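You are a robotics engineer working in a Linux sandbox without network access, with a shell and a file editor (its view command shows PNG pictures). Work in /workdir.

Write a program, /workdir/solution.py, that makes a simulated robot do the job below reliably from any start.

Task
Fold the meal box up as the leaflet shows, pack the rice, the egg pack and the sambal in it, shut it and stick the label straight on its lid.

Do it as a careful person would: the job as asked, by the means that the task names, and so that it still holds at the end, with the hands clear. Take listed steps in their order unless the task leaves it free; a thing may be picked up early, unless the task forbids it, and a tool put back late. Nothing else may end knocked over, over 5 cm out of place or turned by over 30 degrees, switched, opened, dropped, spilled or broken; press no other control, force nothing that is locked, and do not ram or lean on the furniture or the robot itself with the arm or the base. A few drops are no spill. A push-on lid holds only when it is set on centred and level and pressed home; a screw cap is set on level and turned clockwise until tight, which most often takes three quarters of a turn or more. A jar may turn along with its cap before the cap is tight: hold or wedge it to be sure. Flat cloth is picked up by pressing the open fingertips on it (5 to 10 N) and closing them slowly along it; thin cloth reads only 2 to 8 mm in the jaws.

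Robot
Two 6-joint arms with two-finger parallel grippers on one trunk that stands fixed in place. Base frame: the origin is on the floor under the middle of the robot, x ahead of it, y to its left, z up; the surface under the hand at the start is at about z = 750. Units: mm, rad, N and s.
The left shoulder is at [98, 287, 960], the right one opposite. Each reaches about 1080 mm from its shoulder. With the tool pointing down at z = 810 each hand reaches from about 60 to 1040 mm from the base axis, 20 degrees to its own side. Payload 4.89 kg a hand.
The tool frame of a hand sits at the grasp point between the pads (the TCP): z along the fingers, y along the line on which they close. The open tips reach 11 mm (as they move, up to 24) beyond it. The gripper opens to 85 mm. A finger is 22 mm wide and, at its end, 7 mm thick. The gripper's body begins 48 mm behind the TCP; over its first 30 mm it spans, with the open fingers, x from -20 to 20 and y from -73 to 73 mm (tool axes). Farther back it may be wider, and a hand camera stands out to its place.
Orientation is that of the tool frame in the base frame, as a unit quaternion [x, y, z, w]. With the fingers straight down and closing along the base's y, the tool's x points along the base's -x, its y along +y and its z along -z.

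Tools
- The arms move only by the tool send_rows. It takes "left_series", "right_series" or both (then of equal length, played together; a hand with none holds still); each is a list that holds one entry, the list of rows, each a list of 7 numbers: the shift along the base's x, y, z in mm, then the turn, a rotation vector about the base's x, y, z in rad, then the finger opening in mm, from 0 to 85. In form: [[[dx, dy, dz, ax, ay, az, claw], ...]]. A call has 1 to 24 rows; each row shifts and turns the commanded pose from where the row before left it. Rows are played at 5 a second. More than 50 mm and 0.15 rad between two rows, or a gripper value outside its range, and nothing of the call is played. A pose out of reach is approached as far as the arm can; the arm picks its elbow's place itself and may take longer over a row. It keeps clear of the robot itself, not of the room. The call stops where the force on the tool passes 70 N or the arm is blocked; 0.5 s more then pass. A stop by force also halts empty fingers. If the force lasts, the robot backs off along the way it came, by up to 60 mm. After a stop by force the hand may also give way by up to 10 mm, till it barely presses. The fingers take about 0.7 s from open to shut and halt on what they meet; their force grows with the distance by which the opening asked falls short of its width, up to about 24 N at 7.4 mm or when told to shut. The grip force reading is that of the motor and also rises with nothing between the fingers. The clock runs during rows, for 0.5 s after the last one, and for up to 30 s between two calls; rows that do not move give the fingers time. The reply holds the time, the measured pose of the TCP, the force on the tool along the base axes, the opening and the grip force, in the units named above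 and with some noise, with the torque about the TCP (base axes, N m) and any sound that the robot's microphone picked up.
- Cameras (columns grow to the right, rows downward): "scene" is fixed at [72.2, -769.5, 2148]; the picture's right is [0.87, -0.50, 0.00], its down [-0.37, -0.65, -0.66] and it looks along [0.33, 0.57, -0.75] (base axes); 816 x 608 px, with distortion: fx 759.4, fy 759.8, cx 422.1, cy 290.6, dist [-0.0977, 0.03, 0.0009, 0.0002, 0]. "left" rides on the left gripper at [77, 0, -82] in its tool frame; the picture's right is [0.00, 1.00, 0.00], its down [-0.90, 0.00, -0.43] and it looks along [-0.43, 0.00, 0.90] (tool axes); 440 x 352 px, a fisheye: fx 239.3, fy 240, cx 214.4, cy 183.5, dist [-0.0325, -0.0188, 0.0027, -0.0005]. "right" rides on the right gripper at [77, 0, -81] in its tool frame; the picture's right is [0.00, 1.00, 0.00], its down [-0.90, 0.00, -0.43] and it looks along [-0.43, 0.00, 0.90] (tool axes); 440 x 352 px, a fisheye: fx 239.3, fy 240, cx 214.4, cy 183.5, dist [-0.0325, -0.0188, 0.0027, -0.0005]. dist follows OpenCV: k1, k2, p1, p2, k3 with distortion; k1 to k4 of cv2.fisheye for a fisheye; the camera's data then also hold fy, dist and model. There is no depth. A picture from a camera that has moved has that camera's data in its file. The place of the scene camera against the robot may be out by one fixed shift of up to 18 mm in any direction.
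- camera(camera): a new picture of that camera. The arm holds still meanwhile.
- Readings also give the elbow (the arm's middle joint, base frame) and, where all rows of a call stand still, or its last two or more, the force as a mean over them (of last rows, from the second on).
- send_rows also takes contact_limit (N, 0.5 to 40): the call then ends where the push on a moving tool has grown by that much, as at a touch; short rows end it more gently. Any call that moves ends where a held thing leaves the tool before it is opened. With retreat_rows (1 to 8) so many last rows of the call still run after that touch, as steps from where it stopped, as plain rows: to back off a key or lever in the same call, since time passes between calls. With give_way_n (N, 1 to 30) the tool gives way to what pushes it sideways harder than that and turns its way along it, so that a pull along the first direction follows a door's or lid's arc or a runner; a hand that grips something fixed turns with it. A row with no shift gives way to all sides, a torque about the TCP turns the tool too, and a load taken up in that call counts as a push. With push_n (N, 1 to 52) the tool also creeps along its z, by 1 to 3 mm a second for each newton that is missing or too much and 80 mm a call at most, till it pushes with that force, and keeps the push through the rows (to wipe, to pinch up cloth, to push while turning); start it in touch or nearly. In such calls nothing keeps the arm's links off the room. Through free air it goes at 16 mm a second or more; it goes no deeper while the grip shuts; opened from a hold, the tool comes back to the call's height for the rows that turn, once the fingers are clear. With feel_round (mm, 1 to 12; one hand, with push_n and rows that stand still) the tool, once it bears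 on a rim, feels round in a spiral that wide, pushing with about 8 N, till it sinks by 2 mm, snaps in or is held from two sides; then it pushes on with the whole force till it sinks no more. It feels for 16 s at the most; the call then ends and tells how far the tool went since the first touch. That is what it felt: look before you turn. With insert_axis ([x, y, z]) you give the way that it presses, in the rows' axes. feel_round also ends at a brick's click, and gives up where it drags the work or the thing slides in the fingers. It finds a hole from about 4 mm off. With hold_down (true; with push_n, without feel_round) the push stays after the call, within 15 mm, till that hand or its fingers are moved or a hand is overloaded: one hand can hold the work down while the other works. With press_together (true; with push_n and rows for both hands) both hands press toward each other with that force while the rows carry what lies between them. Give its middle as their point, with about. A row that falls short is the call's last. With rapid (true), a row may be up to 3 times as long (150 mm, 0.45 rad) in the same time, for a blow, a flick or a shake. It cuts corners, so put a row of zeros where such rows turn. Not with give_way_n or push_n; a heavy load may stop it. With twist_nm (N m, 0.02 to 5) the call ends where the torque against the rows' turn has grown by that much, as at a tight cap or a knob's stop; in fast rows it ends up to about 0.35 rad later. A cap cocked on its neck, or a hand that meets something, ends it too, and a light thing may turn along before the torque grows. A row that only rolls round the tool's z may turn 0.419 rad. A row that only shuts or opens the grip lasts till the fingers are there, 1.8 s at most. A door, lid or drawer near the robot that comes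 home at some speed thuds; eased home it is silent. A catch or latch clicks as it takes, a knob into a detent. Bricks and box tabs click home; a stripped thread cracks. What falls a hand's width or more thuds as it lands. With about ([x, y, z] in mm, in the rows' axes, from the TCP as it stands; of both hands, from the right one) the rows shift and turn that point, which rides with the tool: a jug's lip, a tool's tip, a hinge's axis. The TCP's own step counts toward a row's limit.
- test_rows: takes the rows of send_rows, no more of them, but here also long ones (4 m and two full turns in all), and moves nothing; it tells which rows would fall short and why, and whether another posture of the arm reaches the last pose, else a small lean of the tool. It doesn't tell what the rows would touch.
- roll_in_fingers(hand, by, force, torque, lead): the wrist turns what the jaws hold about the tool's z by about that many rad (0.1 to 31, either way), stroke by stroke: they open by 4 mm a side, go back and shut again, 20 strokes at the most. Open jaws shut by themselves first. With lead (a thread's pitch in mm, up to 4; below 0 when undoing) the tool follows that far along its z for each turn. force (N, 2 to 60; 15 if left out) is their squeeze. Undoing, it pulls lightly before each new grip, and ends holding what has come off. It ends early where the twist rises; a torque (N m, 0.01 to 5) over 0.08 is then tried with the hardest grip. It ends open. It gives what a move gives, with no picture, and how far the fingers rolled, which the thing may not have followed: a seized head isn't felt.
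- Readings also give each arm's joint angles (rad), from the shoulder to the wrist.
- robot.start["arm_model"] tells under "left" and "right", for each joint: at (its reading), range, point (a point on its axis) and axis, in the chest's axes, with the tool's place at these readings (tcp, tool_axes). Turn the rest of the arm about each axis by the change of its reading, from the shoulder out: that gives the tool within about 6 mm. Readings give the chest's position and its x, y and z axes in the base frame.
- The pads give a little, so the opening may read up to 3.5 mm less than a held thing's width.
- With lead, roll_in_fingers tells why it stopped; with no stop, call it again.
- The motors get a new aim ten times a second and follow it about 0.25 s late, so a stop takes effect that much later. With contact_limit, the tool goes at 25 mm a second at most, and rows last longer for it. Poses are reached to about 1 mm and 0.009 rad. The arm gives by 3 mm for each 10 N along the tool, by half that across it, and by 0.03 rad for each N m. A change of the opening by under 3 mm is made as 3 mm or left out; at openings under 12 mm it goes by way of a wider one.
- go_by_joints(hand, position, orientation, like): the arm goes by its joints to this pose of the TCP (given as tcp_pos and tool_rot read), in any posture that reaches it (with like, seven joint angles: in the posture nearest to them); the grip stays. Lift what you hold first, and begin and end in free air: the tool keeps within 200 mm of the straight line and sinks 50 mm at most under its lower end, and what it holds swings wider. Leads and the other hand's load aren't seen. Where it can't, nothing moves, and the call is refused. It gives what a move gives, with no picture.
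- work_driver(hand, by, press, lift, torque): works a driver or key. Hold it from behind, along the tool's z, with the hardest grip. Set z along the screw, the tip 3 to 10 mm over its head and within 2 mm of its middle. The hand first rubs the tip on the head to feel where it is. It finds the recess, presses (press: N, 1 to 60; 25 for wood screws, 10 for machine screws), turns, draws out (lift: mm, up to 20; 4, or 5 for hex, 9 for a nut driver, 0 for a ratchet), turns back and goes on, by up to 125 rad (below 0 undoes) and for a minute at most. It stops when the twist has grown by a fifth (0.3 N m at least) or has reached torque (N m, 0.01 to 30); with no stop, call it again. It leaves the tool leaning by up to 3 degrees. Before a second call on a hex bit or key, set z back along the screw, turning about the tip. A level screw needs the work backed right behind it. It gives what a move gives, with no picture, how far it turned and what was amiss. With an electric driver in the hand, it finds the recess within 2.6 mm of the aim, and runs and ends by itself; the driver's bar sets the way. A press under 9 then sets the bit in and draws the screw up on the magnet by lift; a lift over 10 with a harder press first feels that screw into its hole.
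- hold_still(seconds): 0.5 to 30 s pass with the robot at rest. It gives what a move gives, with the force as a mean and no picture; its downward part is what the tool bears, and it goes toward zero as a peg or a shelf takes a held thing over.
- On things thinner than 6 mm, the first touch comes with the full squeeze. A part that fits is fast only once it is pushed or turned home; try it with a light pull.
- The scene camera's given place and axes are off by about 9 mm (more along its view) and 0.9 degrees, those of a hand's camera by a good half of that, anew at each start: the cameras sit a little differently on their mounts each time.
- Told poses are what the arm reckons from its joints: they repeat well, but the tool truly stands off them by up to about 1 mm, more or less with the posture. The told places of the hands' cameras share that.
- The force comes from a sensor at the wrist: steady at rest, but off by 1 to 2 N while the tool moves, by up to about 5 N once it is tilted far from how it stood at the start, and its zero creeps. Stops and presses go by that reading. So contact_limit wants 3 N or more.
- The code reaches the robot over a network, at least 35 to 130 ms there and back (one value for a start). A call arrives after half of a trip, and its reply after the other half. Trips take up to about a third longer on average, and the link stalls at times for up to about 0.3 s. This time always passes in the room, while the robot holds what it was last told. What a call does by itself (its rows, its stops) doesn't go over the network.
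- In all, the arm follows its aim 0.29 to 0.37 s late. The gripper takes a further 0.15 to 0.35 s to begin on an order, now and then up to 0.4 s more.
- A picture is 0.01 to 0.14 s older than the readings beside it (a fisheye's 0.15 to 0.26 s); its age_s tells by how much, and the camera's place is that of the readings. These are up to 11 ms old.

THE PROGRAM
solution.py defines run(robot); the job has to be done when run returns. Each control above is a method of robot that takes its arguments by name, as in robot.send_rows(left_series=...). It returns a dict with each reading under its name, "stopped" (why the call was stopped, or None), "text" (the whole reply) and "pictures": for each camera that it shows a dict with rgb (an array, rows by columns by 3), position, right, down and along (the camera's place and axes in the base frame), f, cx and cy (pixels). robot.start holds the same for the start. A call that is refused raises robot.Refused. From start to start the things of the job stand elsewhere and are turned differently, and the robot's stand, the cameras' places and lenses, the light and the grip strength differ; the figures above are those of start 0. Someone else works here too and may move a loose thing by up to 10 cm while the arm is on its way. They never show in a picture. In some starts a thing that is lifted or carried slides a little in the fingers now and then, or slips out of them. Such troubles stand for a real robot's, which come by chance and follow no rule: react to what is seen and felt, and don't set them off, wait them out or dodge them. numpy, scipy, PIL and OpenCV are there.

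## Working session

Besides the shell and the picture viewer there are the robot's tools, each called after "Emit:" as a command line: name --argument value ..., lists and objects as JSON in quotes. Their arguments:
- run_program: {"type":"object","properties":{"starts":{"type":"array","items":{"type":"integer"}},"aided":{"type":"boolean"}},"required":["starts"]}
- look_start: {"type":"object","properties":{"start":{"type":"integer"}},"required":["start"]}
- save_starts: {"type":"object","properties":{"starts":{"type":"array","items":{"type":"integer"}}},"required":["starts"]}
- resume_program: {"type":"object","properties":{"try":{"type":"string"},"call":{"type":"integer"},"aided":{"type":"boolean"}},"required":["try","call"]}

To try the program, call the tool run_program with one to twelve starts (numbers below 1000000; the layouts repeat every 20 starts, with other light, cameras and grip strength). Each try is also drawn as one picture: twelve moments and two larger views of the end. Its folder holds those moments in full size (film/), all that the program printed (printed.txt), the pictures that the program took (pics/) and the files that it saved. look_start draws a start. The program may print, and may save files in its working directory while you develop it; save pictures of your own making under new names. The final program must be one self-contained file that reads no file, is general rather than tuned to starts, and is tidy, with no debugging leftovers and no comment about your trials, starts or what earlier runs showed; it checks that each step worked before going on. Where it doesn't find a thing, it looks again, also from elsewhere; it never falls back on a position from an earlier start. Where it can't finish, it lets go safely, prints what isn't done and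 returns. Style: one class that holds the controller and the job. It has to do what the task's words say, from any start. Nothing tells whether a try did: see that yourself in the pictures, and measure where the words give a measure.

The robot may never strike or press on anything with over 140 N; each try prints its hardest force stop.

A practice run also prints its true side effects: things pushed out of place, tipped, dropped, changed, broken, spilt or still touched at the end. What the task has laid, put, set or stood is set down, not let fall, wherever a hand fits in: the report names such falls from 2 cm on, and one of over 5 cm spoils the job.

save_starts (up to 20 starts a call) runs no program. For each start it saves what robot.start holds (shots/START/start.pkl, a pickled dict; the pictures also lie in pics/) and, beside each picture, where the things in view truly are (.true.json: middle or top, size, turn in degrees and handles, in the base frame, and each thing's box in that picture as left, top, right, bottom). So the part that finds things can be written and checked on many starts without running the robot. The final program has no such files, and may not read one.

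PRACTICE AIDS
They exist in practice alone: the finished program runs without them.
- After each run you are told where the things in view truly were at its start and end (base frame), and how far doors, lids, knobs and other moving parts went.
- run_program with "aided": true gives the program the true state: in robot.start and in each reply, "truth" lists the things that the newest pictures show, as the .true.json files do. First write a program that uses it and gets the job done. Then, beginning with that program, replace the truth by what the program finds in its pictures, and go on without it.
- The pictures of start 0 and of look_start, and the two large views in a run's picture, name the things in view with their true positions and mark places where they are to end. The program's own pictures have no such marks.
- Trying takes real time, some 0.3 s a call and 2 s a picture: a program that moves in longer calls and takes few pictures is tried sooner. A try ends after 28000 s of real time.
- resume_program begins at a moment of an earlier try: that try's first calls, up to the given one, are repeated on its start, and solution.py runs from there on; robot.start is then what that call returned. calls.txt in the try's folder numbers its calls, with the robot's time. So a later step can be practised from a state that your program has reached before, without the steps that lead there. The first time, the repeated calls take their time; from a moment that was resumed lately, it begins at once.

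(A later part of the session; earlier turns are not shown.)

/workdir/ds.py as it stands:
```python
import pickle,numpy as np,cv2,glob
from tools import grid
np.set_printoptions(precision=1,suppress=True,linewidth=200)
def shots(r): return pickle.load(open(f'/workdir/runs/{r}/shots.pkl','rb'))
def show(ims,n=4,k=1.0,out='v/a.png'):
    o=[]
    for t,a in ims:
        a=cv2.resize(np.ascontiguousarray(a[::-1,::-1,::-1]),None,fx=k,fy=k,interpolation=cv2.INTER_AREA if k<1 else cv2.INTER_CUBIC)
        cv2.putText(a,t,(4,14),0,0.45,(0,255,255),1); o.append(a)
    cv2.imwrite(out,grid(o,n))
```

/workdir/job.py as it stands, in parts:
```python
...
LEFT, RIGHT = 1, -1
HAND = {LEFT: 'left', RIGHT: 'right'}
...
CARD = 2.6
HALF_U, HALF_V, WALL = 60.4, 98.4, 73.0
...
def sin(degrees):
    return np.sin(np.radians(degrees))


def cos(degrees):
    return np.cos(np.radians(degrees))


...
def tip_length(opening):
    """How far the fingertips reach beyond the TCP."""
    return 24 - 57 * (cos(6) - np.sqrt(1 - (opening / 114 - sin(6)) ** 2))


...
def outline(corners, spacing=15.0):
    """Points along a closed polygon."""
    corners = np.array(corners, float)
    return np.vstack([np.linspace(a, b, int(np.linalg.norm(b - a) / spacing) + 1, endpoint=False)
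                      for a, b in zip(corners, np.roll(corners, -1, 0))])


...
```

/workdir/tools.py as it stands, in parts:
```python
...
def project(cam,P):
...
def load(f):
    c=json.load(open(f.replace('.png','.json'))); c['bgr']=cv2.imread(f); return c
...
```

View /workdir/v/a.png

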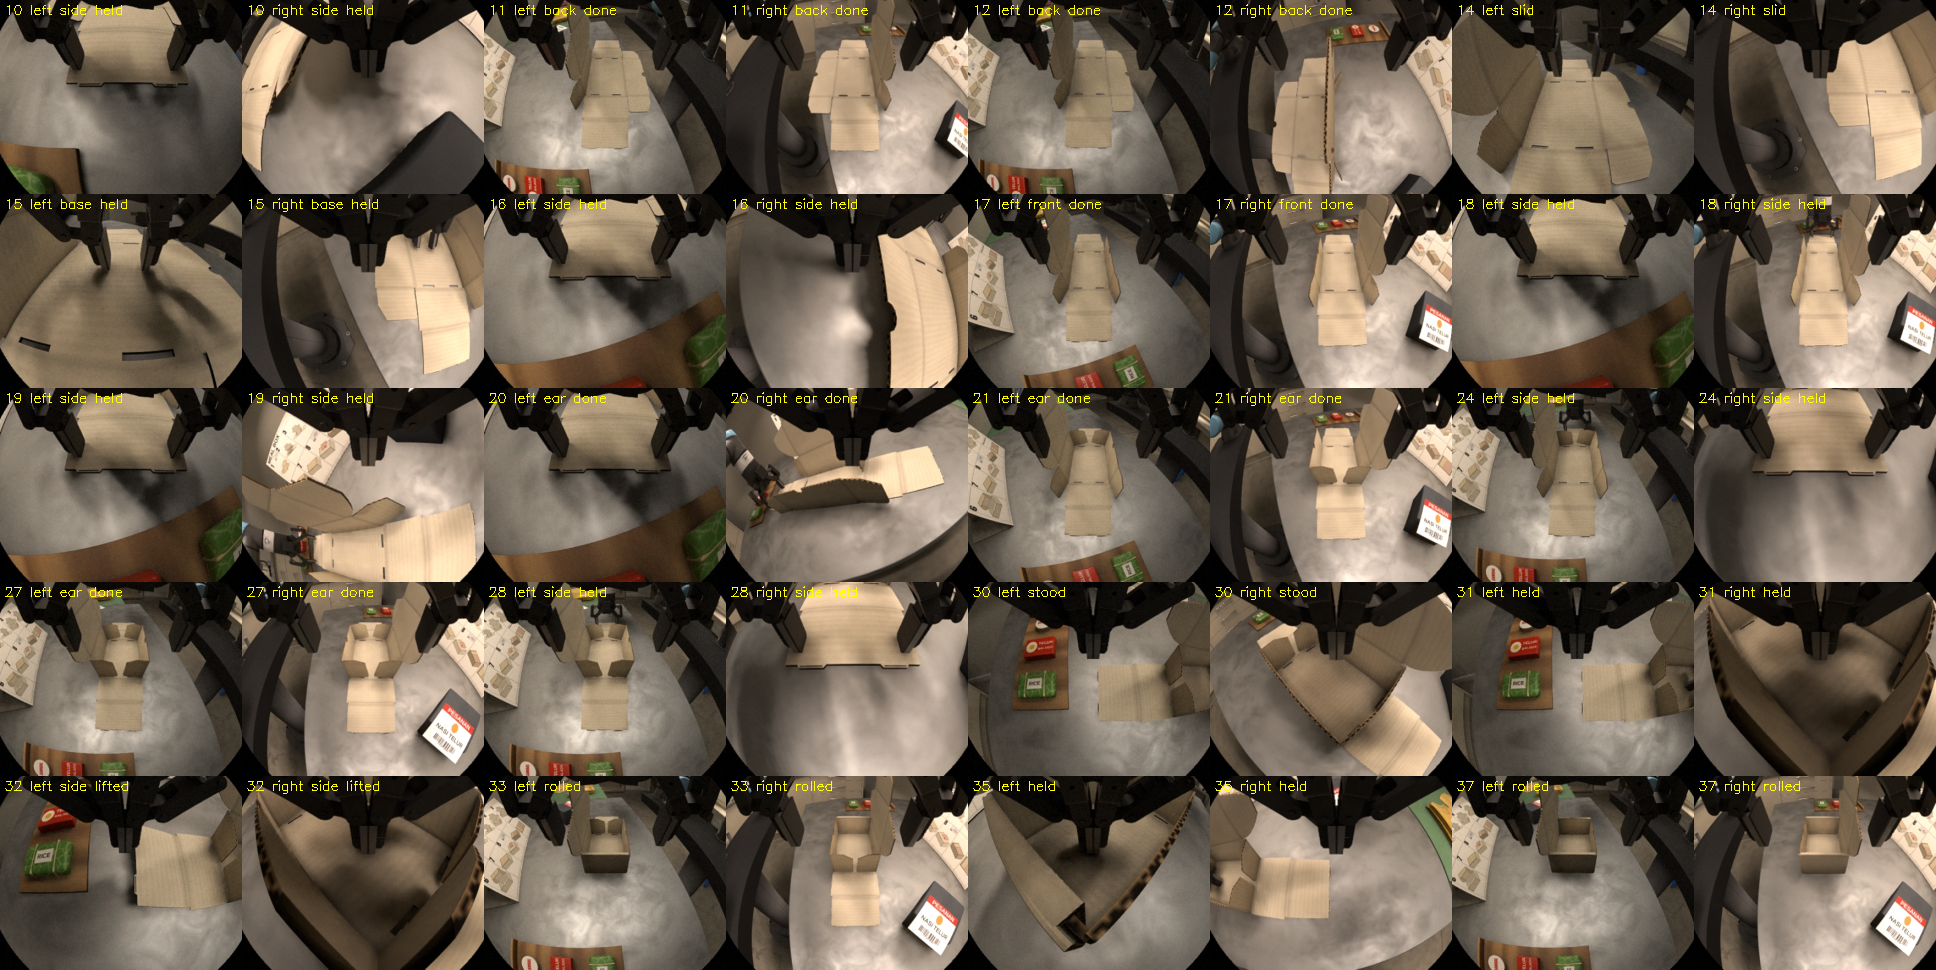

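View /workdir/v/b.png

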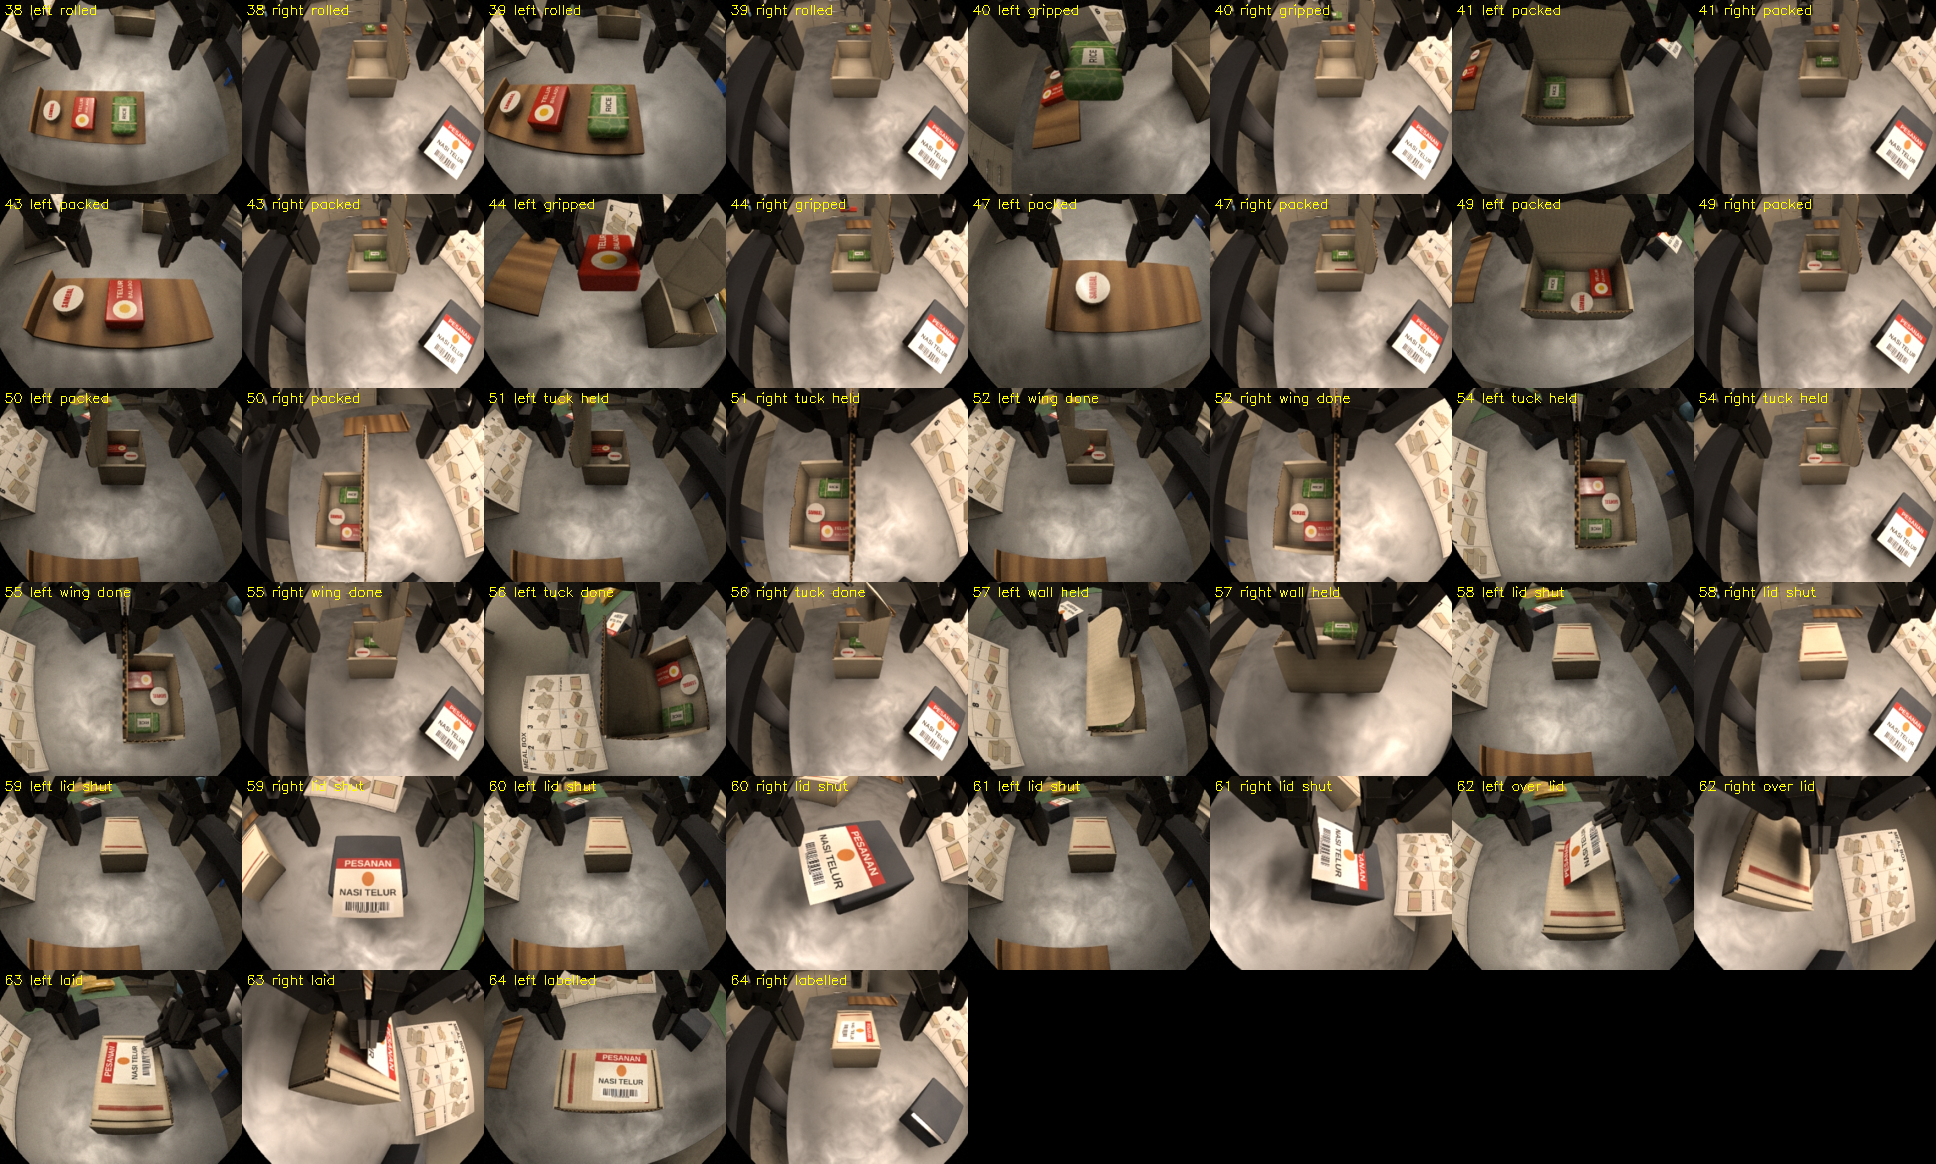

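```bash
cd /workdir; python - <<'EOF'
from ds import *
from tools import project
import glob,os
from job import rot
ims=[]
for r in sorted(glob.glob('runs/054_*')):
    r=os.path.basename(r); S=shots(r)
    for c,i in (('left',1),('right',5)):
        p=S[i]['pics'][c]; a=p['rgb'].astype(float); o,A=S[i]['origin'],S[i]['axes']
        def col(P):
            q=project(p,o+np.array(P)@A.T).round().astype(int); k=(q[:,0]>3)&(q[:,0]<436)&(q[:,1]>3)&(q[:,1]<348); q=q[k]
            return cv2.blur(a,(5,5))[q[:,1],q[:,0]]
        card=col([(u,v,2.6) for u in range(-50,240,25) for v in range(-70,71,35)]); tab=col([(u,v,0) for u in range(90,300,30) for v in (-230,-190,190,230)])
        f=lambda x:np.log(x[:,0]/x[:,2]); g=lambda x:np.log(x[:,1]/np.sqrt(x[:,0]*x[:,2]))
        print(r,c,'card',np.median(card,0).round(),'rb %.2f..%.2f g %.3f'%(*np.percentile(f(card),[10,90]),np.median(g(card))),'table',np.median(tab,0).round(),'rb %.2f %.2f %.2f g %.3f'%(*np.percentile(f(tab),[20,50,80]),np.median(g(tab))))
    i=min(21,len(S)-1) if len(ims)%2 else min(37,len(S)-1)
    for c in('left','right'):
        a=S[i]['pics'][c]['rgb'].astype(np.float32); b=cv2.GaussianBlur(a,(0,0),0.8); x=np.log((b[...,0]+4)/(b[...,2]+4)); x-=np.median(x[200:300,50:400])
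        if len(ims)<12: ims+=[(r+c,a.astype(np.uint8)),('',np.repeat(np.clip(x*500+60,0,255).astype(np.uint8)[...,None],3,2))]
show(ims,4)
EOF
```

```text
054_start0 left card [181. 170. 141.] rb 0.25..0.26 g 0.067 table [101. 102.  92.] rb 0.06 0.09 0.35 g 0.048
054_start0 right card [165. 153. 128.] rb 0.24..0.26 g 0.053 table [141. 141. 133.] rb 0.04 0.07 0.39 g 0.026
054_start1 left card [192. 168. 136.] rb 0.34..0.36 g 0.043 table [122. 114. 104.] rb 0.16 0.17 0.19 g 0.017
054_start1 right card [224. 190. 153.] rb 0.31..0.39 g 0.029 table [139. 123. 110.] rb 0.18 0.22 0.24 g -0.001
054_start11 left card [225. 216. 187.] rb 0.17..0.21 g 0.053 table [168. 169. 162.] rb 0.03 0.05 0.08 g 0.027
054_start11 right card [229. 213. 179.] rb 0.14..0.26 g 0.048 table [164. 161. 150.] rb 0.05 0.08 0.09 g 0.022
054_start13 left card [212. 193. 169.] rb 0.22..0.23 g 0.018 table [154. 150. 148.] rb 0.03 0.03 0.05 g -0.010
054_start13 right card [201. 189. 165.] rb 0.19..0.21 g 0.038 table [139. 139. 137.] rb -0.00 0.02 0.06 g 0.009
054_start14 left card [193. 185. 164.] rb 0.16..0.17 g 0.041 table [100. 103. 101.] rb -0.02 -0.01 0.21 g 0.022
054_start14 right card [179. 168. 145.] rb 0.20..0.21 g 0.043 table [129. 123. 117.] rb 0.01 0.04 0.14 g 0.023
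054_start16 left card [254. 231. 200.] rb 0.19..0.30 g 0.024 table [191. 177. 168.] rb 0.12 0.14 0.18 g -0.008
054_start16 right card [227. 213. 187.] rb 0.11..0.21 g 0.032 table [163. 161. 159.] rb 0.00 0.02 0.04 g 0.005
054_start18 left card [221. 212. 186.] rb 0.17..0.18 g 0.049 table [132. 135. 134.] rb -0.02 -0.01 -0.01 g 0.026
054_start18 right card [164. 162. 142.] rb 0.14..0.16 g 0.055 table [114. 119. 119.] rb -0.06 -0.04 -0.02 g 0.026
054_start19 left card [208. 199. 169.] rb 0.21..0.22 g 0.059 table [103. 102.  97.] rb 0.03 0.06 0.27 g 0.041
054_start19 right card [189. 175. 145.] rb 0.25..0.27 g 0.054 table [129. 128. 119.] rb 0.07 0.08 0.12 g 0.029
054_start3 left card [199. 188. 163.] rb 0.19..0.21 g 0.045 table [138. 140. 137.] rb -0.00 0.01 0.03 g 0.019
054_start3 right card [188. 195. 175.] rb 0.05..0.08 g 0.073 table [120. 133. 135.] rb -0.12 -0.11 -0.01 g 0.047
054_start6 left card [216. 197. 174.] rb 0.21..0.23 g 0.016 table [115. 110. 108.] rb 0.05 0.06 0.24 g -0.013
054_start6 right card [205. 188. 160.] rb 0.24..0.26 g 0.035 table [148. 131. 125.] rb 0.06 0.08 0.32 g 0.007
054_start7 left card [226. 213. 186.] rb 0.19..0.20 g 0.037 table [143. 140. 137.] rb 0.00 0.01 0.22 g 0.010
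054_start7 right card [175. 162. 141.] rb 0.21..0.23 g 0.034 table [135. 125. 122.] rb 0.01 0.04 0.27 g 0.008
054_start9 left card [212. 199. 169.] rb 0.22..0.23 g 0.048 table [111. 111. 106.] rb 0.04 0.05 0.06 g 0.028
054_start9 right card [174. 164. 140.] rb 0.22..0.24 g 0.053 table [106. 107. 101.] rb 0.02 0.06 0.08 g 0.028
```

View /workdir/v/a.png

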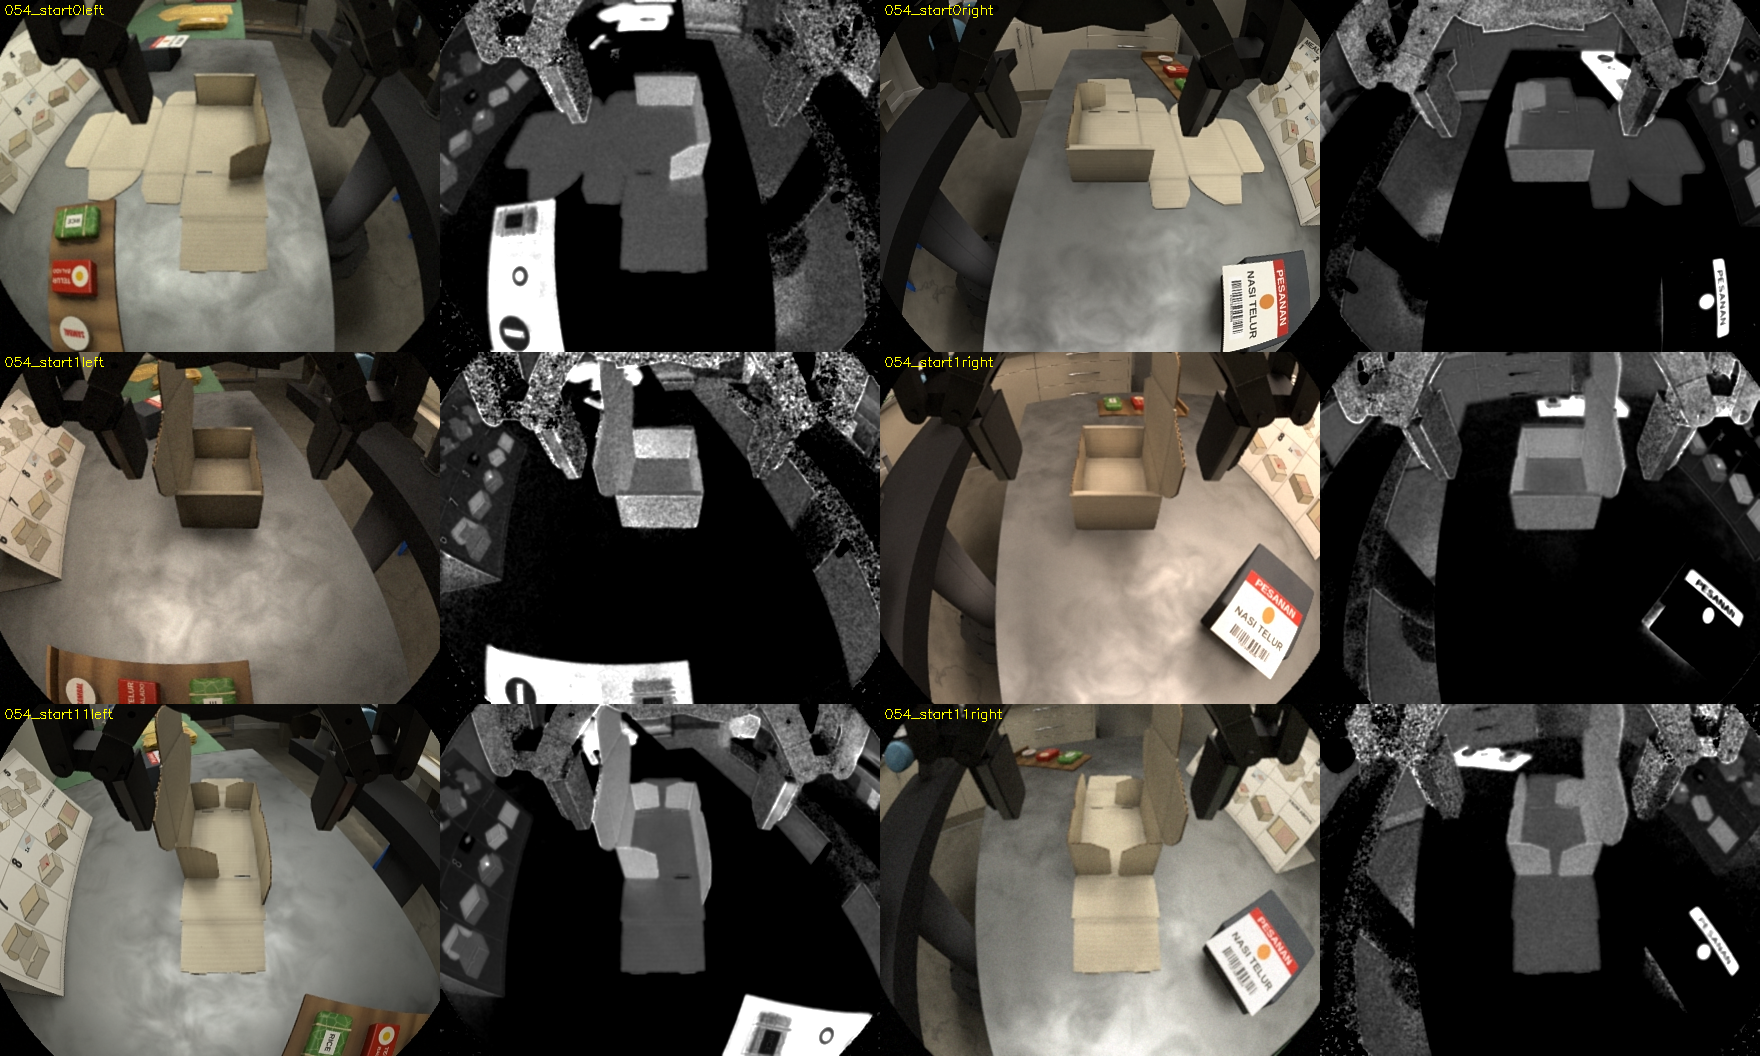

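```bash
cd /workdir; python - <<'EOF'
from ds import *
from tools import project
import glob,os
np.set_printoptions(precision=0)
for r in ['054_start1','054_start16','054_start3','054_start11']:
    S=shots(r)
    for c in('left','right'):
        out=[];sat=[]
        for s in S[::2]:
            a=cv2.blur(s['pics'][c]['rgb'].astype(np.float32),(5,5))[110:,40:400]; k=(a[...,2]>50)&(a[...,0]<245)
            x=np.log(a[...,0][k]/a[...,2][k]); h,e=np.histogram(x,np.arange(-.3,.5,.01)); h=np.convolve(h,[1,2,1],'same'); j=np.argmax(h>0.25*h.max()); j+=np.argmax(h[j:j+5]); out.append(e[j]*100); sat.append((a[...,0]>250).mean()*100)
        print(r,c,np.array(out).round().astype(int),'sat max',round(max(sat)))
ims=[]
for r,c,i in (('054_start1','left',21),('054_start16','left',1),('054_start11','right',37),('054_start1','left',37)):
    S=shots(r); a=S[i]['pics'][c]['rgb'][60:220,150:290].astype(np.float32); x=np.log((a[...,0]+4)/(a[...,2]+4)); x-=np.percentile(x,15)
    ims+=[(r+c,a.astype(np.uint8)),('',np.repeat(np.clip(x*450+50,0,255).astype(np.uint8)[...,None],3,2))]
show(ims,4,3)
EOF
```

```text
054_start1 left [18 34 16 14 34 16 18 16 17 18 18 14 15 18 14 19 19 15 15 14 19 14 18 15 16 15 15 16 18 15 15 16 19] sat max 10
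054_start1 right [19 18 21 27 20 21 20 21 22 21 21 21 20 20 20 22 42 19 21 20 20 20 20 20 20 20 21 21 20 20 13 23 20] sat max 27
054_start16 left [14 14 13 13 13 13 13 13 14 14 14 14 16 13 14 15 14 13 31 14 14 16 14 12 12 12 14 13 31 15 14 14 12] sat max 32
054_start16 right [ 1  1  2  5  1  2  2  1  1  2  1  1  1  1  2  2 20  0  0  2  2  2  2  2  2  2 20  2  2  3  1  1 19] sat max 18
054_start3 left [ 1 19  1  1  1 20  2  2 20  2  2  2  2  2  2  2  2  2  0  2  2  2  2  2  2  2  3  2  2  2  1  2  2  4  1] sat max 1
054_start3 right [-12 -12 -12   7   2 -12 -12 -11   6 -12 -10 -11 -11 -12 -12 -12 -11 -10  -9 -12 -10 -10 -10 -11 -11 -10 -10 -10 -10 -10 -12 -11 -10  -5 -10] sat max 5
054_start11 left [5 4 3 3 4 4 5 4 5 3 5 5 5 2 2 4 3 5 6 3 2 2 6 7 6 7 6 7 2 2 3 4 2 2 4 6] sat max 17
054_start11 right [ 5  5  7 10  6  9  6  7  7  5  6  6  9  8  6  6  6  9 10  7  5  5  7  7  7  7  7  7  7  7  7  7  7  6 10  7] sat max 22
```

View /workdir/v/a.png

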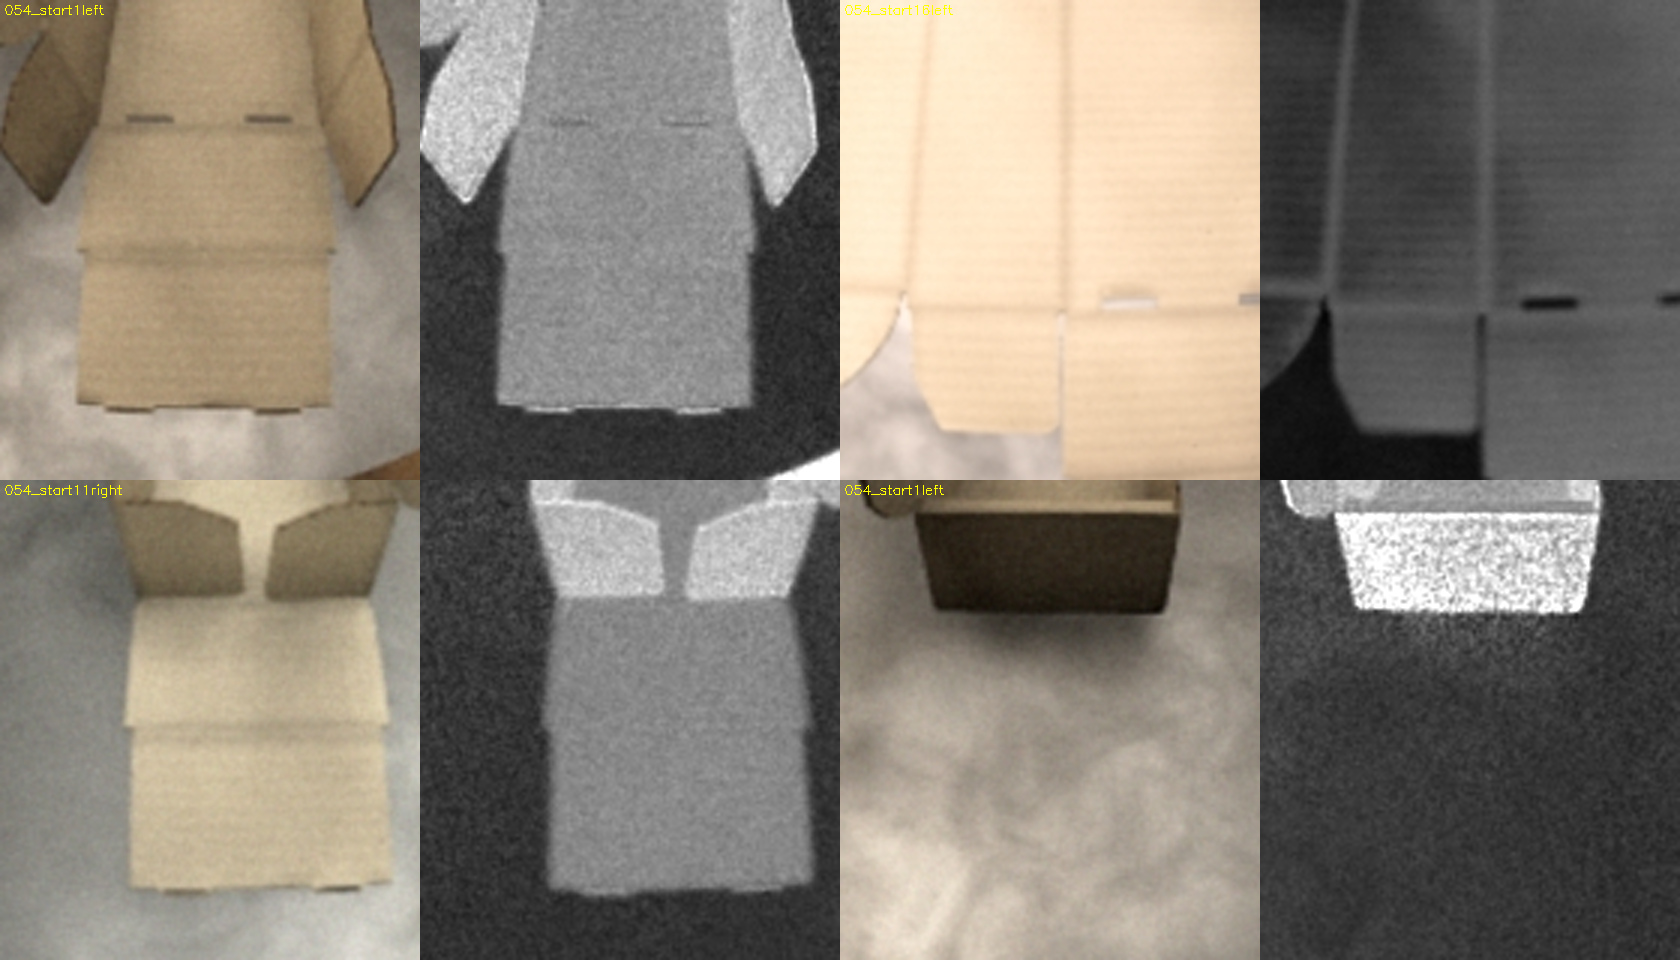

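```bash
cd /workdir; cat > see.py <<'EOF'
import cv2
import numpy as np
from scipy.ndimage import map_coordinates
from scipy.optimize import least_squares
from scipy.spatial.transform import Rotation as Rot
from job import LEFT, RIGHT, HAND, CARD, HALF_U, HALF_V, rot, outline, tip_length


def both_sides(corners):
    return corners + [(u, -v) for u, v in corners[::-1]]


def both_ends(corners):
    return corners + [(-u, v) for u, v in corners[::-1]]


def blank():
    """The blank's panels: parent, foot of the crease and outline, as it lies flat (ahead, to the left)."""
    panels = {'base': (None, None, both_sides([(-HALF_U, HALF_V), (HALF_U, HALF_V)])),
              'front': ('base', (-HALF_U, 0), both_sides([(-133.5, 95), (-HALF_U, 95)])),
              'back': ('base', (HALF_U, 0), both_sides([(HALF_U, 95), (133.5, 95)])),
              'lid': ('back', (133.5, 0), both_sides([(133.5, 87), (251, 87)])),
              'tuck': ('lid', (251, 0), both_sides([(251, 82), (297, 82), (311, 76), (317, 62)]))}
    ear = [(63, 95), (130, 95), (130, 127), (116, 150), (63, 150)]
    for side, hand in HAND.items():
        for name, parent, crease, corners in (
                ('front ear', 'front', 95, [(-u, v) for u, v in ear]), ('back ear', 'back', 95, ear),
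                ('wing', 'lid', 86.9, [(135, 87), (142, 110), (157, 130), (185, 147), (205, 152.5), (220, 153), (243, 87)]),
                ('outer', 'base', HALF_V, both_ends([(62, HALF_V), (62, 171.3)])),
                ('top', hand + ' outer', 171.3, both_ends([(60, 171.3), (60, 178.2)])),
                ('inner', hand + ' top', 178.2, both_ends([(57.5, 178.2), (54.5, 247.5)]))):
            panels[f'{hand} {name}'] = parent, (0, side * crease), [(u, side * v) for u, v in corners]
    return panels


PANELS = blank()


def fold(shape, spacing):
    """Points along the rim of each panel, on both faces, in the box's frame."""
    frames, rims = {}, {}
    for name, (parent, crease, corners) in PANELS.items():
        r, t = frames.get(parent, (np.eye(3), np.array([0, 0, CARD / 2])))
        if parent:
            foot = np.array([*crease, 0.0])
            turn = Rot.from_rotvec(np.cross(np.sign(foot), [0, 0, shape.get(name, 0)]), degrees=True).as_matrix()
            r, t = r @ turn, t + r @ (foot - turn @ foot)
        frames[name] = r, t
        rim = outline(corners, spacing) @ r[:, :2].T + t
        rims[name] = np.array([rim - CARD / 2 * r[:, 2], rim + CARD / 2 * r[:, 2]])
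    return rims


def placed(points, pose):
    """Points of a thing's frame in the base frame; its pose is x, y, z, turn."""
    c, s = np.cos(np.radians(pose[3])), np.sin(np.radians(pose[3]))
    return points @ np.array([[c, s, 0], [-s, c, 0], [0, 0, 1]]) + pose[:3]


def in_camera(view, points, mount=None):
    mount = view['mount'] if mount is None else mount
    return ((points - view['position']) @ view['axes'] - mount[:3]) @ Rot.from_rotvec(mount[3:], degrees=True).as_matrix()


def project(view, points, mount=None):
    p = in_camera(view, points, mount)
    radius = np.hypot(p[..., :1], p[..., 1:2]) + 1e-9
    angle = np.arctan2(radius, p[..., 2:])
    bent = angle * (1 + np.polyval([*view['dist'][::-1], 0], np.minimum(angle, 1.2) ** 2))
    return p[..., :2] / radius * bent * [view['f'], view['fy']] + [view['cx'], view['cy']]


def sample(image, pixels):
    return map_coordinates(image, [pixels[..., 1], pixels[..., 0]], order=1, output=float)


def paint(view, polygons, scale=1):
    mask = np.zeros(np.array(view['free'].shape) // scale, np.uint8)
    for pixels in polygons:
        cv2.fillPoly(mask, [np.int32(((pixels + 0.5) / scale - 0.5) * 16)], 1, shift=4)
    return mask


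def hand_balls(opening):
    """Balls (x, y, z, radius) in the tool frame that cover a hand's fingers, and its body."""
    half = opening / 2
    knots = np.array([(half + 5, 8, 13), (half + 7, 40, 15), (half + 17, 55, 20), (np.interp(opening, [0, 85], [38, 52]), 88, 27)])
    finger = np.vstack([np.linspace(a, b, 6) for a, b in zip(knots, knots[1:])])
    fingers = [(0, side * y, tip_length(opening) - up, radius) for side in HAND for y, up, radius in finger]
    body = [(0, 0, -z, 48) for z in range(95, 300, 30)] + [(80, 0, -100, 34)]
    return np.array(fingers + [(0, y, -72, 24) for y in (-20, 0, 20)]), np.array(body)


def table_tint(rgb):
    """The picture's colour of the grey table, which is the least yellow of its large areas."""
    pixels = cv2.blur(rgb.astype(np.float32), (5, 5)).reshape(-1, 3)
    pixels = pixels[(pixels.min(1) > 60) & (pixels.max(1) < 240)]
    warmth = np.log(pixels[:, 0] / pixels[:, 2])
    counts, bins = np.histogram(warmth, np.arange(-0.4, 0.6, 0.02))
    first = np.argmax(counts > 0.25 * counts.max())
    grey = pixels[abs(warmth - bins[first + np.argmax(counts[first:first + 3])] - 0.01) < 0.03].mean(0)
    return grey / grey.mean()


def make_view(picture, side, hands, tint, mount):
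    view = dict(picture, side=side, mount=mount, axes=np.array([picture[k] for k in ('right', 'down', 'along')]).T)
    raw = cv2.GaussianBlur(picture['rgb'].astype(np.float32), (0, 0), 0.7)
    view['colour'] = colour = (raw / tint + 3).astype(np.float32)
    red, green, blue = np.log(colour).transpose(2, 0, 1)
    view['grey'] = np.clip((0.135 - np.where(raw[..., 0] > 248, 1.5 * (green - blue), red - blue)) / 0.1, 0, 1)
    free = np.zeros(red.shape, np.uint8)
    cv2.circle(free, (int(view['cx']), int(view['cy'])), int(0.95 * view['f']), 1, -1)
    for hand, (position, axes, opening) in hands.items():
        fingers, body = hand_balls(opening)
        balls = fingers if hand == side else np.vstack([fingers, body])
        middles = position + balls[:, :3] @ axes.T
        radii = view['f'] * np.arcsin(np.minimum(balls[:, 3] / np.linalg.norm(middles - view['position'], axis=1), 1))
        for pixel, radius in zip(project(view, middles), radii):
            cv2.circle(free, tuple(map(int, pixel)), int(radius), 0, -1)
    view['free'] = free
    return view


def silhouette(view, rims, firm, pose):
    """Points of the firm panels on the box's outline in a picture, and the outward directions there."""
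    pixels = {name: project(view, placed(rim, pose)) for name, rim in rims.items()}
    cover = paint(view, [face for name in firm for face in pixels[name]])
    cover |= cv2.dilate(paint(view, [face for name in rims if name not in firm for face in pixels[name]]), np.ones((9, 9)))
    open_ = view['free'] * (1 - cover)
    found = []
    for name in firm:
        points, (faces, ahead) = (rims[name] + np.roll(rims[name], -1, 1)) / 2, (pixels[name], np.roll(pixels[name], -1, 1))
        along, faces = (ahead - faces).mean(0), (ahead + faces) / 2
        length = np.linalg.norm(along, axis=1, keepdims=True)
        for way in (1, -1):
            normal = way * along[:, ::-1] * [1, -1] / (length + 1e-9)
            outer = np.argmax((faces * normal).sum(2), 0), np.arange(len(normal))
            keep = (length[:, 0] > 1.5) & (np.minimum(*(sample(open_, faces[outer] + k * normal) for k in (2.5, 5))) > 0.7)
            keep &= sample(view['free'], faces[outer] - 4 * normal) > 0.7
            found.append(np.hstack([points[outer], normal])[keep])
    found = np.vstack(found)
    return found[:, :3], found[:, 3:]


MODE = 1
def find_edges(view, image, pixels, normals, reach):
    """Where the image rises from 0 to 1 along each normal, and whether it does."""
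    steps = np.arange(-reach - 4, reach + 4.1, 0.5)
    line = pixels[:, None] + steps[:, None] * normals[:, None]
    kernel = np.array([-1] * 6 + [-0.6, -0.3, 0, 0.3, 0.6] + [1] * 6) / 6.9
    rise = cv2.filter2D(sample(image, line), -1, kernel[None])[:, 8:-8]
    best = np.argmax(rise * (1 - 0.3 * (steps[8:-8] / reach) ** 2), 1) + 8
    rows = np.arange(len(pixels))
    edges = line[rows, best]
    seen = (rise[rows, best - 8] > 0.55) & (sample(view['free'], edges + 3 * normals) * sample(view['free'], edges - 3 * normals) > 0.9)
    steps = np.arange(-2.5, 2.6, 0.25)
    line = edges[:, None] + steps[:, None] * normals[:, None]
    if MODE == 0:
        slope = np.maximum(np.gradient(sample(image, line), axis=1), 0) ** 2
    else:
        colours = np.stack([sample(view['colour'][..., k], line) for k in range(3)], -1)
        slope = (np.gradient(colours, axis=1) ** 2).sum(2)
    slope = slope * np.hanning(len(steps)) + 1e-12
    return edges + normals * (slope @ steps / slope.sum(1))[:, None], seen
EOF
cat > c1.py <<'EOF'
from ds import *
import see
from see import *
import glob,os,sys
from job import Job
def hands(st): return {s:(np.array(st[HAND[s]+'_tcp_pos']),Rot.from_quat(st[HAND[s]+'_tool_rot']).as_matrix(),min(st[HAND[s]+'_gripper_width'],85)) for s in HAND}
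def tpose(s):
    b=s['truth'].get('meal box'); 
    return np.array([*b['centre'][:2],750,b['yaw']+90]) if b else None
def calib(S,sz=1.5):
    idx={LEFT:range(4),RIGHT:range(4,8)}
    tint={s:np.median([table_tint(S[i]['pics'][HAND[s]]['rgb']) for i in (idx[s][0],idx[s][1],idx[s][2])],0) for s in HAND}
    mount={s:np.zeros(6) for s in HAND}
    V=[make_view(S[i]['pics'][HAND[s]],s,hands(S[i]['state']),tint[s],mount[s]) for s in HAND for i in idx[s]]
    pose=tpose(S[0]); rims=fold({},6); x=np.r_[pose,np.zeros(13)]; x0=x.copy(); sig=np.r_[50,50,sz,20,[4,4,5,.5,.5,.5]*2,1]
    for reach in (18,10,5,3,3):
        M=[]
        for v in V:
            P,N=silhouette(v,rims,list(rims),x[:4]); E,k=find_edges(v,v['grey'],project(v,placed(P,x[:4])),N,reach); M.append((v,P[k],N[k],E[k],len(P)))
        def res(x): return [((project(v,placed(P,x[:4]),x[4:10] if v['side']>0 else x[10:16])-E)*N).sum(1)+x[16] for v,P,N,E,_ in M]
        c=reach/5
        def f(x):
            r=np.concatenate(res(x)); return np.r_[np.sign(r)*c*np.sqrt(np.log1p((r/c)**2))/3,(x-x0)/sig]
        x=least_squares(f,x,x_scale=sig,xtol=1e-4,ftol=1e-4).x
        mount[LEFT][:]=x[4:10]; mount[RIGHT][:]=x[10:16]
    return x,tint,mount,V,M,res(x)
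RUNS=[os.path.basename(r) for r in sorted(glob.glob('runs/054_*'))]
if __name__=='__main__':
    np.set_printoptions(precision=2); see.MODE=int(sys.argv[1]); allr=[]
    for r in RUNS:
        S=shots(r); x,tint,mount,V,M,R=calib(S)
        print(r[9:],x[:4]-tpose(S[0]),x[4:10].round(1),x[10:16].round(1),'bias %.2f'%x[16],'mad %.2f'%np.median(np.abs(np.concatenate(R))),np.array([(np.abs(q)<1.5).sum()/m[4] for q,m in zip(R,M)]))
        allr.append((x,V,M,R))
    pickle.dump(allr,open('/tmp/cal.pkl','wb'))
EOF
time python c1.py 0; python c1.py 1
```

```text
0 [ 0.17 -0.3   0.64  0.19] [ 6.1  2.4 10.4  0.1  0.2 -0.6] [-1.9  5.6 -0.1 -0.4  0.1 -0.1] bias 0.46 mad 0.38 [0.98 0.92 0.94 0.86 0.97 0.93 0.87 0.84]
1 [0.13 1.44 0.9  0.2 ] [0.5 1.6 2.4 0.3 0.3 0. ] [ 3.6  3.3 10.8  0.   0.3 -0.3] bias 0.33 mad 0.59 [0.86 0.88 0.67 0.93 0.92 0.71 0.55 0.72]
11 [ 0.1  -0.23  1.31  0.7 ] [ 4.   1.6  0.1 -0.2  0.   0.1] [ 0.9 -1.1  6.8  0.3  0.3 -0.2] bias -0.02 mad 0.43 [0.59 0.94 0.86 0.81 0.53 0.6  0.28 0.18]
13 [0.39 1.32 0.78 0.2 ] [2.9 1.  3.6 0.2 0.8 0.3] [ 1.1 -0.5  8.3  0.1 -0.1 -0.1] bias 0.41 mad 0.37 [0.9  0.87 0.77 0.95 0.89 0.8  0.7  0.83]
14 [-0.17  0.78  1.12 -0.33] [ 3.2 -3.6  0.8  0.5 -0.6 -0.5] [-1.5  3.   1.7  0.2  0.1  0.3] bias 0.24 mad 0.41 [0.93 0.93 0.87 0.93 0.96 0.93 0.9  0.88]
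16 [0.08 0.48 1.01 0.02] [-0.4 -0.2 -0.5  0.   0.3 -0. ] [-2.5 -1.1 -4.5  0.  -0.3  0.2] bias -0.15 mad 0.41 [0.54 0.67 0.44 0.53 0.68 0.76 0.44 0.39]
18 [-1.24 -0.21  0.43  0.6 ] [-2.3  2.7 -6.7  0.5 -0.2 -0. ] [ 0.5 -1.5  9.8 -0.1  0.2  0.1] bias 0.32 mad 0.30 [0.98 0.93 0.95 0.89 0.97 0.93 0.87 0.88]
19 [ 1.2   0.4   0.83 -0.43] [ 1.3  1.4 -5.2 -0.1 -0.1  0. ] [-1.3 -0.2 -4.   0.6  0.1 -0.4] bias 0.14 mad 0.41 [0.91 0.85 0.85 0.79 0.88 0.84 0.71 0.91]
3 [ 0.33 -0.37  0.9   0.35] [ 3.3  2.1 -4.2  0.3  0.4  0.4] [-2.9 -2.8  1.6  0.6  0.1 -0.1] bias 0.10 mad 0.29 [0.98 0.96 0.91 0.94 0.98 0.96 0.91 0.97]
6 [-0.31  0.52  1.58  0.61] [-1.9 -0.7 -0.6 -0.1 -0.2 -0.3] [-0.7  1.9 15.1  0.   0.2  0. ] bias 0.12 mad 0.45 [0.97 0.92 0.94 0.88 0.98 0.96 0.86 0.86]
7 [ 0.08 -0.38  0.97 -0.31] [-4.4 -2.6  8.6  0.6 -0.   0.4] [ 2.2 -0.7  4.5  0.2  0.2  0.1] bias 0.47 mad 0.32 [0.89 0.86 0.72 0.96 0.92 0.88 0.75 0.87]
9 [ 0.59  0.66  1.64 -0.48] [-1.   2.   3.4  0.3  0.   0.4] [-3.2 -0.8 13.2 -0.3  0.2 -0.1] bias 0.29 mad 0.44 [0.91 0.92 0.82 0.65 0.93 0.9  0.83 0.76]
0 [ 0.43 -0.69  0.41  0.19] [ 6.2  1.8 10.3  0.   0.3 -0.6] [-2.1  4.7 -1.3 -0.6  0.1 -0. ] bias 0.11 mad 0.33 [1.   0.96 0.97 0.87 1.   0.94 0.9  0.95]
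1 [0.82 0.78 0.46 0.21] [ 1.5  1.7  1.7  0.2  0.3 -0. ] [ 2.2  3.8 12.1  0.1  0.5 -0.1] bias 0.10 mad 0.31 [0.93 0.93 0.78 0.89 0.97 0.87 0.58 0.82]
11 [ 0.2  -0.67  1.24  0.62] [ 4.7  1.3 -0.4 -0.3 -0.   0.2] [ 0.8 -2.1  6.7  0.1  0.4 -0.2] bias -0.08 mad 0.31 [0.6  0.98 0.89 0.86 0.56 0.65 0.33 0.2 ]
13 [0.63 0.76 0.51 0.29] [2.4 0.8 3.3 0.1 0.9 0.3] [ 0.4 -1.2  8.  -0.1 -0.1 -0.1] bias 0.10 mad 0.30 [0.93 0.89 0.81 0.97 0.9  0.86 0.72 0.93]
14 [-0.13  0.72  1.21 -0.37] [ 3.4 -3.8  0.2  0.4 -0.6 -0.5] [-1.6  2.4  0.6 -0.   0.1  0.4] bias -0.05 mad 0.32 [0.96 0.98 0.89 0.95 0.98 0.98 0.91 0.93]
16 [ 0.28  0.36  0.9  -0.07] [-0.5 -0.6 -1.4 -0.1  0.3  0.1] [-3.  -2.1 -5.5 -0.2 -0.2  0.4] bias -0.19 mad 0.31 [0.58 0.72 0.48 0.58 0.7  0.79 0.45 0.47]
18 [-1.26 -0.23  0.33  0.55] [-2.4  2.  -7.1  0.4 -0.2  0. ] [ 0.6 -2.5  9.  -0.3  0.2  0.2] bias 0.04 mad 0.29 [0.98 0.97 0.97 0.96 0.99 0.94 0.9  0.93]
19 [ 1.14  0.11  0.74 -0.46] [ 1.2  0.8 -5.2 -0.2 -0.1  0. ] [-1.3 -1.3 -5.6  0.3  0.1 -0.4] bias -0.06 mad 0.31 [0.92 0.89 0.87 0.81 0.9  0.87 0.75 0.96]
3 [ 0.58 -0.43  0.84  0.31] [ 3.5  1.8 -4.7  0.2  0.4  0.4] [-3.  -3.4  1.   0.4  0.1 -0. ] bias -0.12 mad 0.26 [0.99 0.98 0.92 0.97 0.99 0.96 0.91 0.97]
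6 [-0.13  0.54  1.18  0.54] [-1.5 -1.6 -1.2 -0.3 -0.2 -0.3] [-1.1  0.8 15.  -0.2  0.3  0.1] bias -0.04 mad 0.28 [0.99 0.96 0.96 0.89 0.99 0.97 0.93 0.9 ]
7 [ 0.53 -0.79  0.95 -0.26] [-4.8 -2.6  8.2  0.6  0.   0.4] [ 1.9 -1.1  3.4  0.1  0.2  0.2] bias 0.12 mad 0.25 [0.92 0.88 0.78 0.97 0.93 0.89 0.77 0.95]
9 [ 0.6   0.51  1.82 -0.44] [-1.1  1.6  3.3  0.1  0.1  0.3] [-3.5 -1.6 13.  -0.5  0.3 -0.1] bias 0.00 mad 0.34 [0.97 0.96 0.84 0.8  0.96 0.93 0.83 0.82]
real	0m7.887s
user	0m11.517s
sys	0m1.245s
```

```bash
cd /workdir; cat > c2.py <<'EOF'
from c1 import *
allr=pickle.load(open('/tmp/cal.pkl','rb')); acc={}
for x,V,M,R in allr:
    for (v,P,N,E,_),r in zip(M,R):
        p0=project(v,placed(P,x[:4])); J=np.stack([((project(v,placed(P+d,x[:4]))-p0)*N).sum(1) for d in np.eye(3)[:2]],1); g=np.linalg.norm(J,axis=1)
        for p,j,gg,rr in zip(P,J,g,r):
            if abs(rr)<4 and gg>0.5: acc.setdefault((round(p[0],1),round(abs(p[1]),1)),[]).append((-rr/gg,p[2]>1,j[0]/gg,j[1]/gg*np.sign(p[1])))
im=np.full((900,1500,3),255,np.uint8); T=lambda u,v:(int(470+u*3.1),int(860-v*3.2))
for n,(a,b,c) in PANELS.items():
    if 'right' not in n: cv2.polylines(im,[np.array([T(*q) for q in c])],True,(180,180,180))
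for (u,v),L in acc.items():
    L=np.array(L)
    if len(L)<15: continue
    d=np.median(L[:,0]); n=np.median(L[:,2:],0); cv2.line(im,T(u,v),T(*(np.array([u,v])+5*d*n)),(0,0,255),2); cv2.putText(im,'%.1f'%d,T(*(np.array([u-4,v-1])-9*n)),0,0.35,(0,0,0))
cv2.imwrite('v/a.png',im)
ims=[]
for k,i in((2,6),(2,7),(5,0),(5,2),(1,6),(2,4)):
    v=allr[k][1][i]; ims+=[('',v['rgb']),('',np.repeat(((v['grey']*200+55)*(0.4+0.6*v['free'])).astype(np.uint8)[...,None],3,2))]
show(ims,4,0.9,'v/b.png')
EOF
python c2.py
```

```text
(no output)
```

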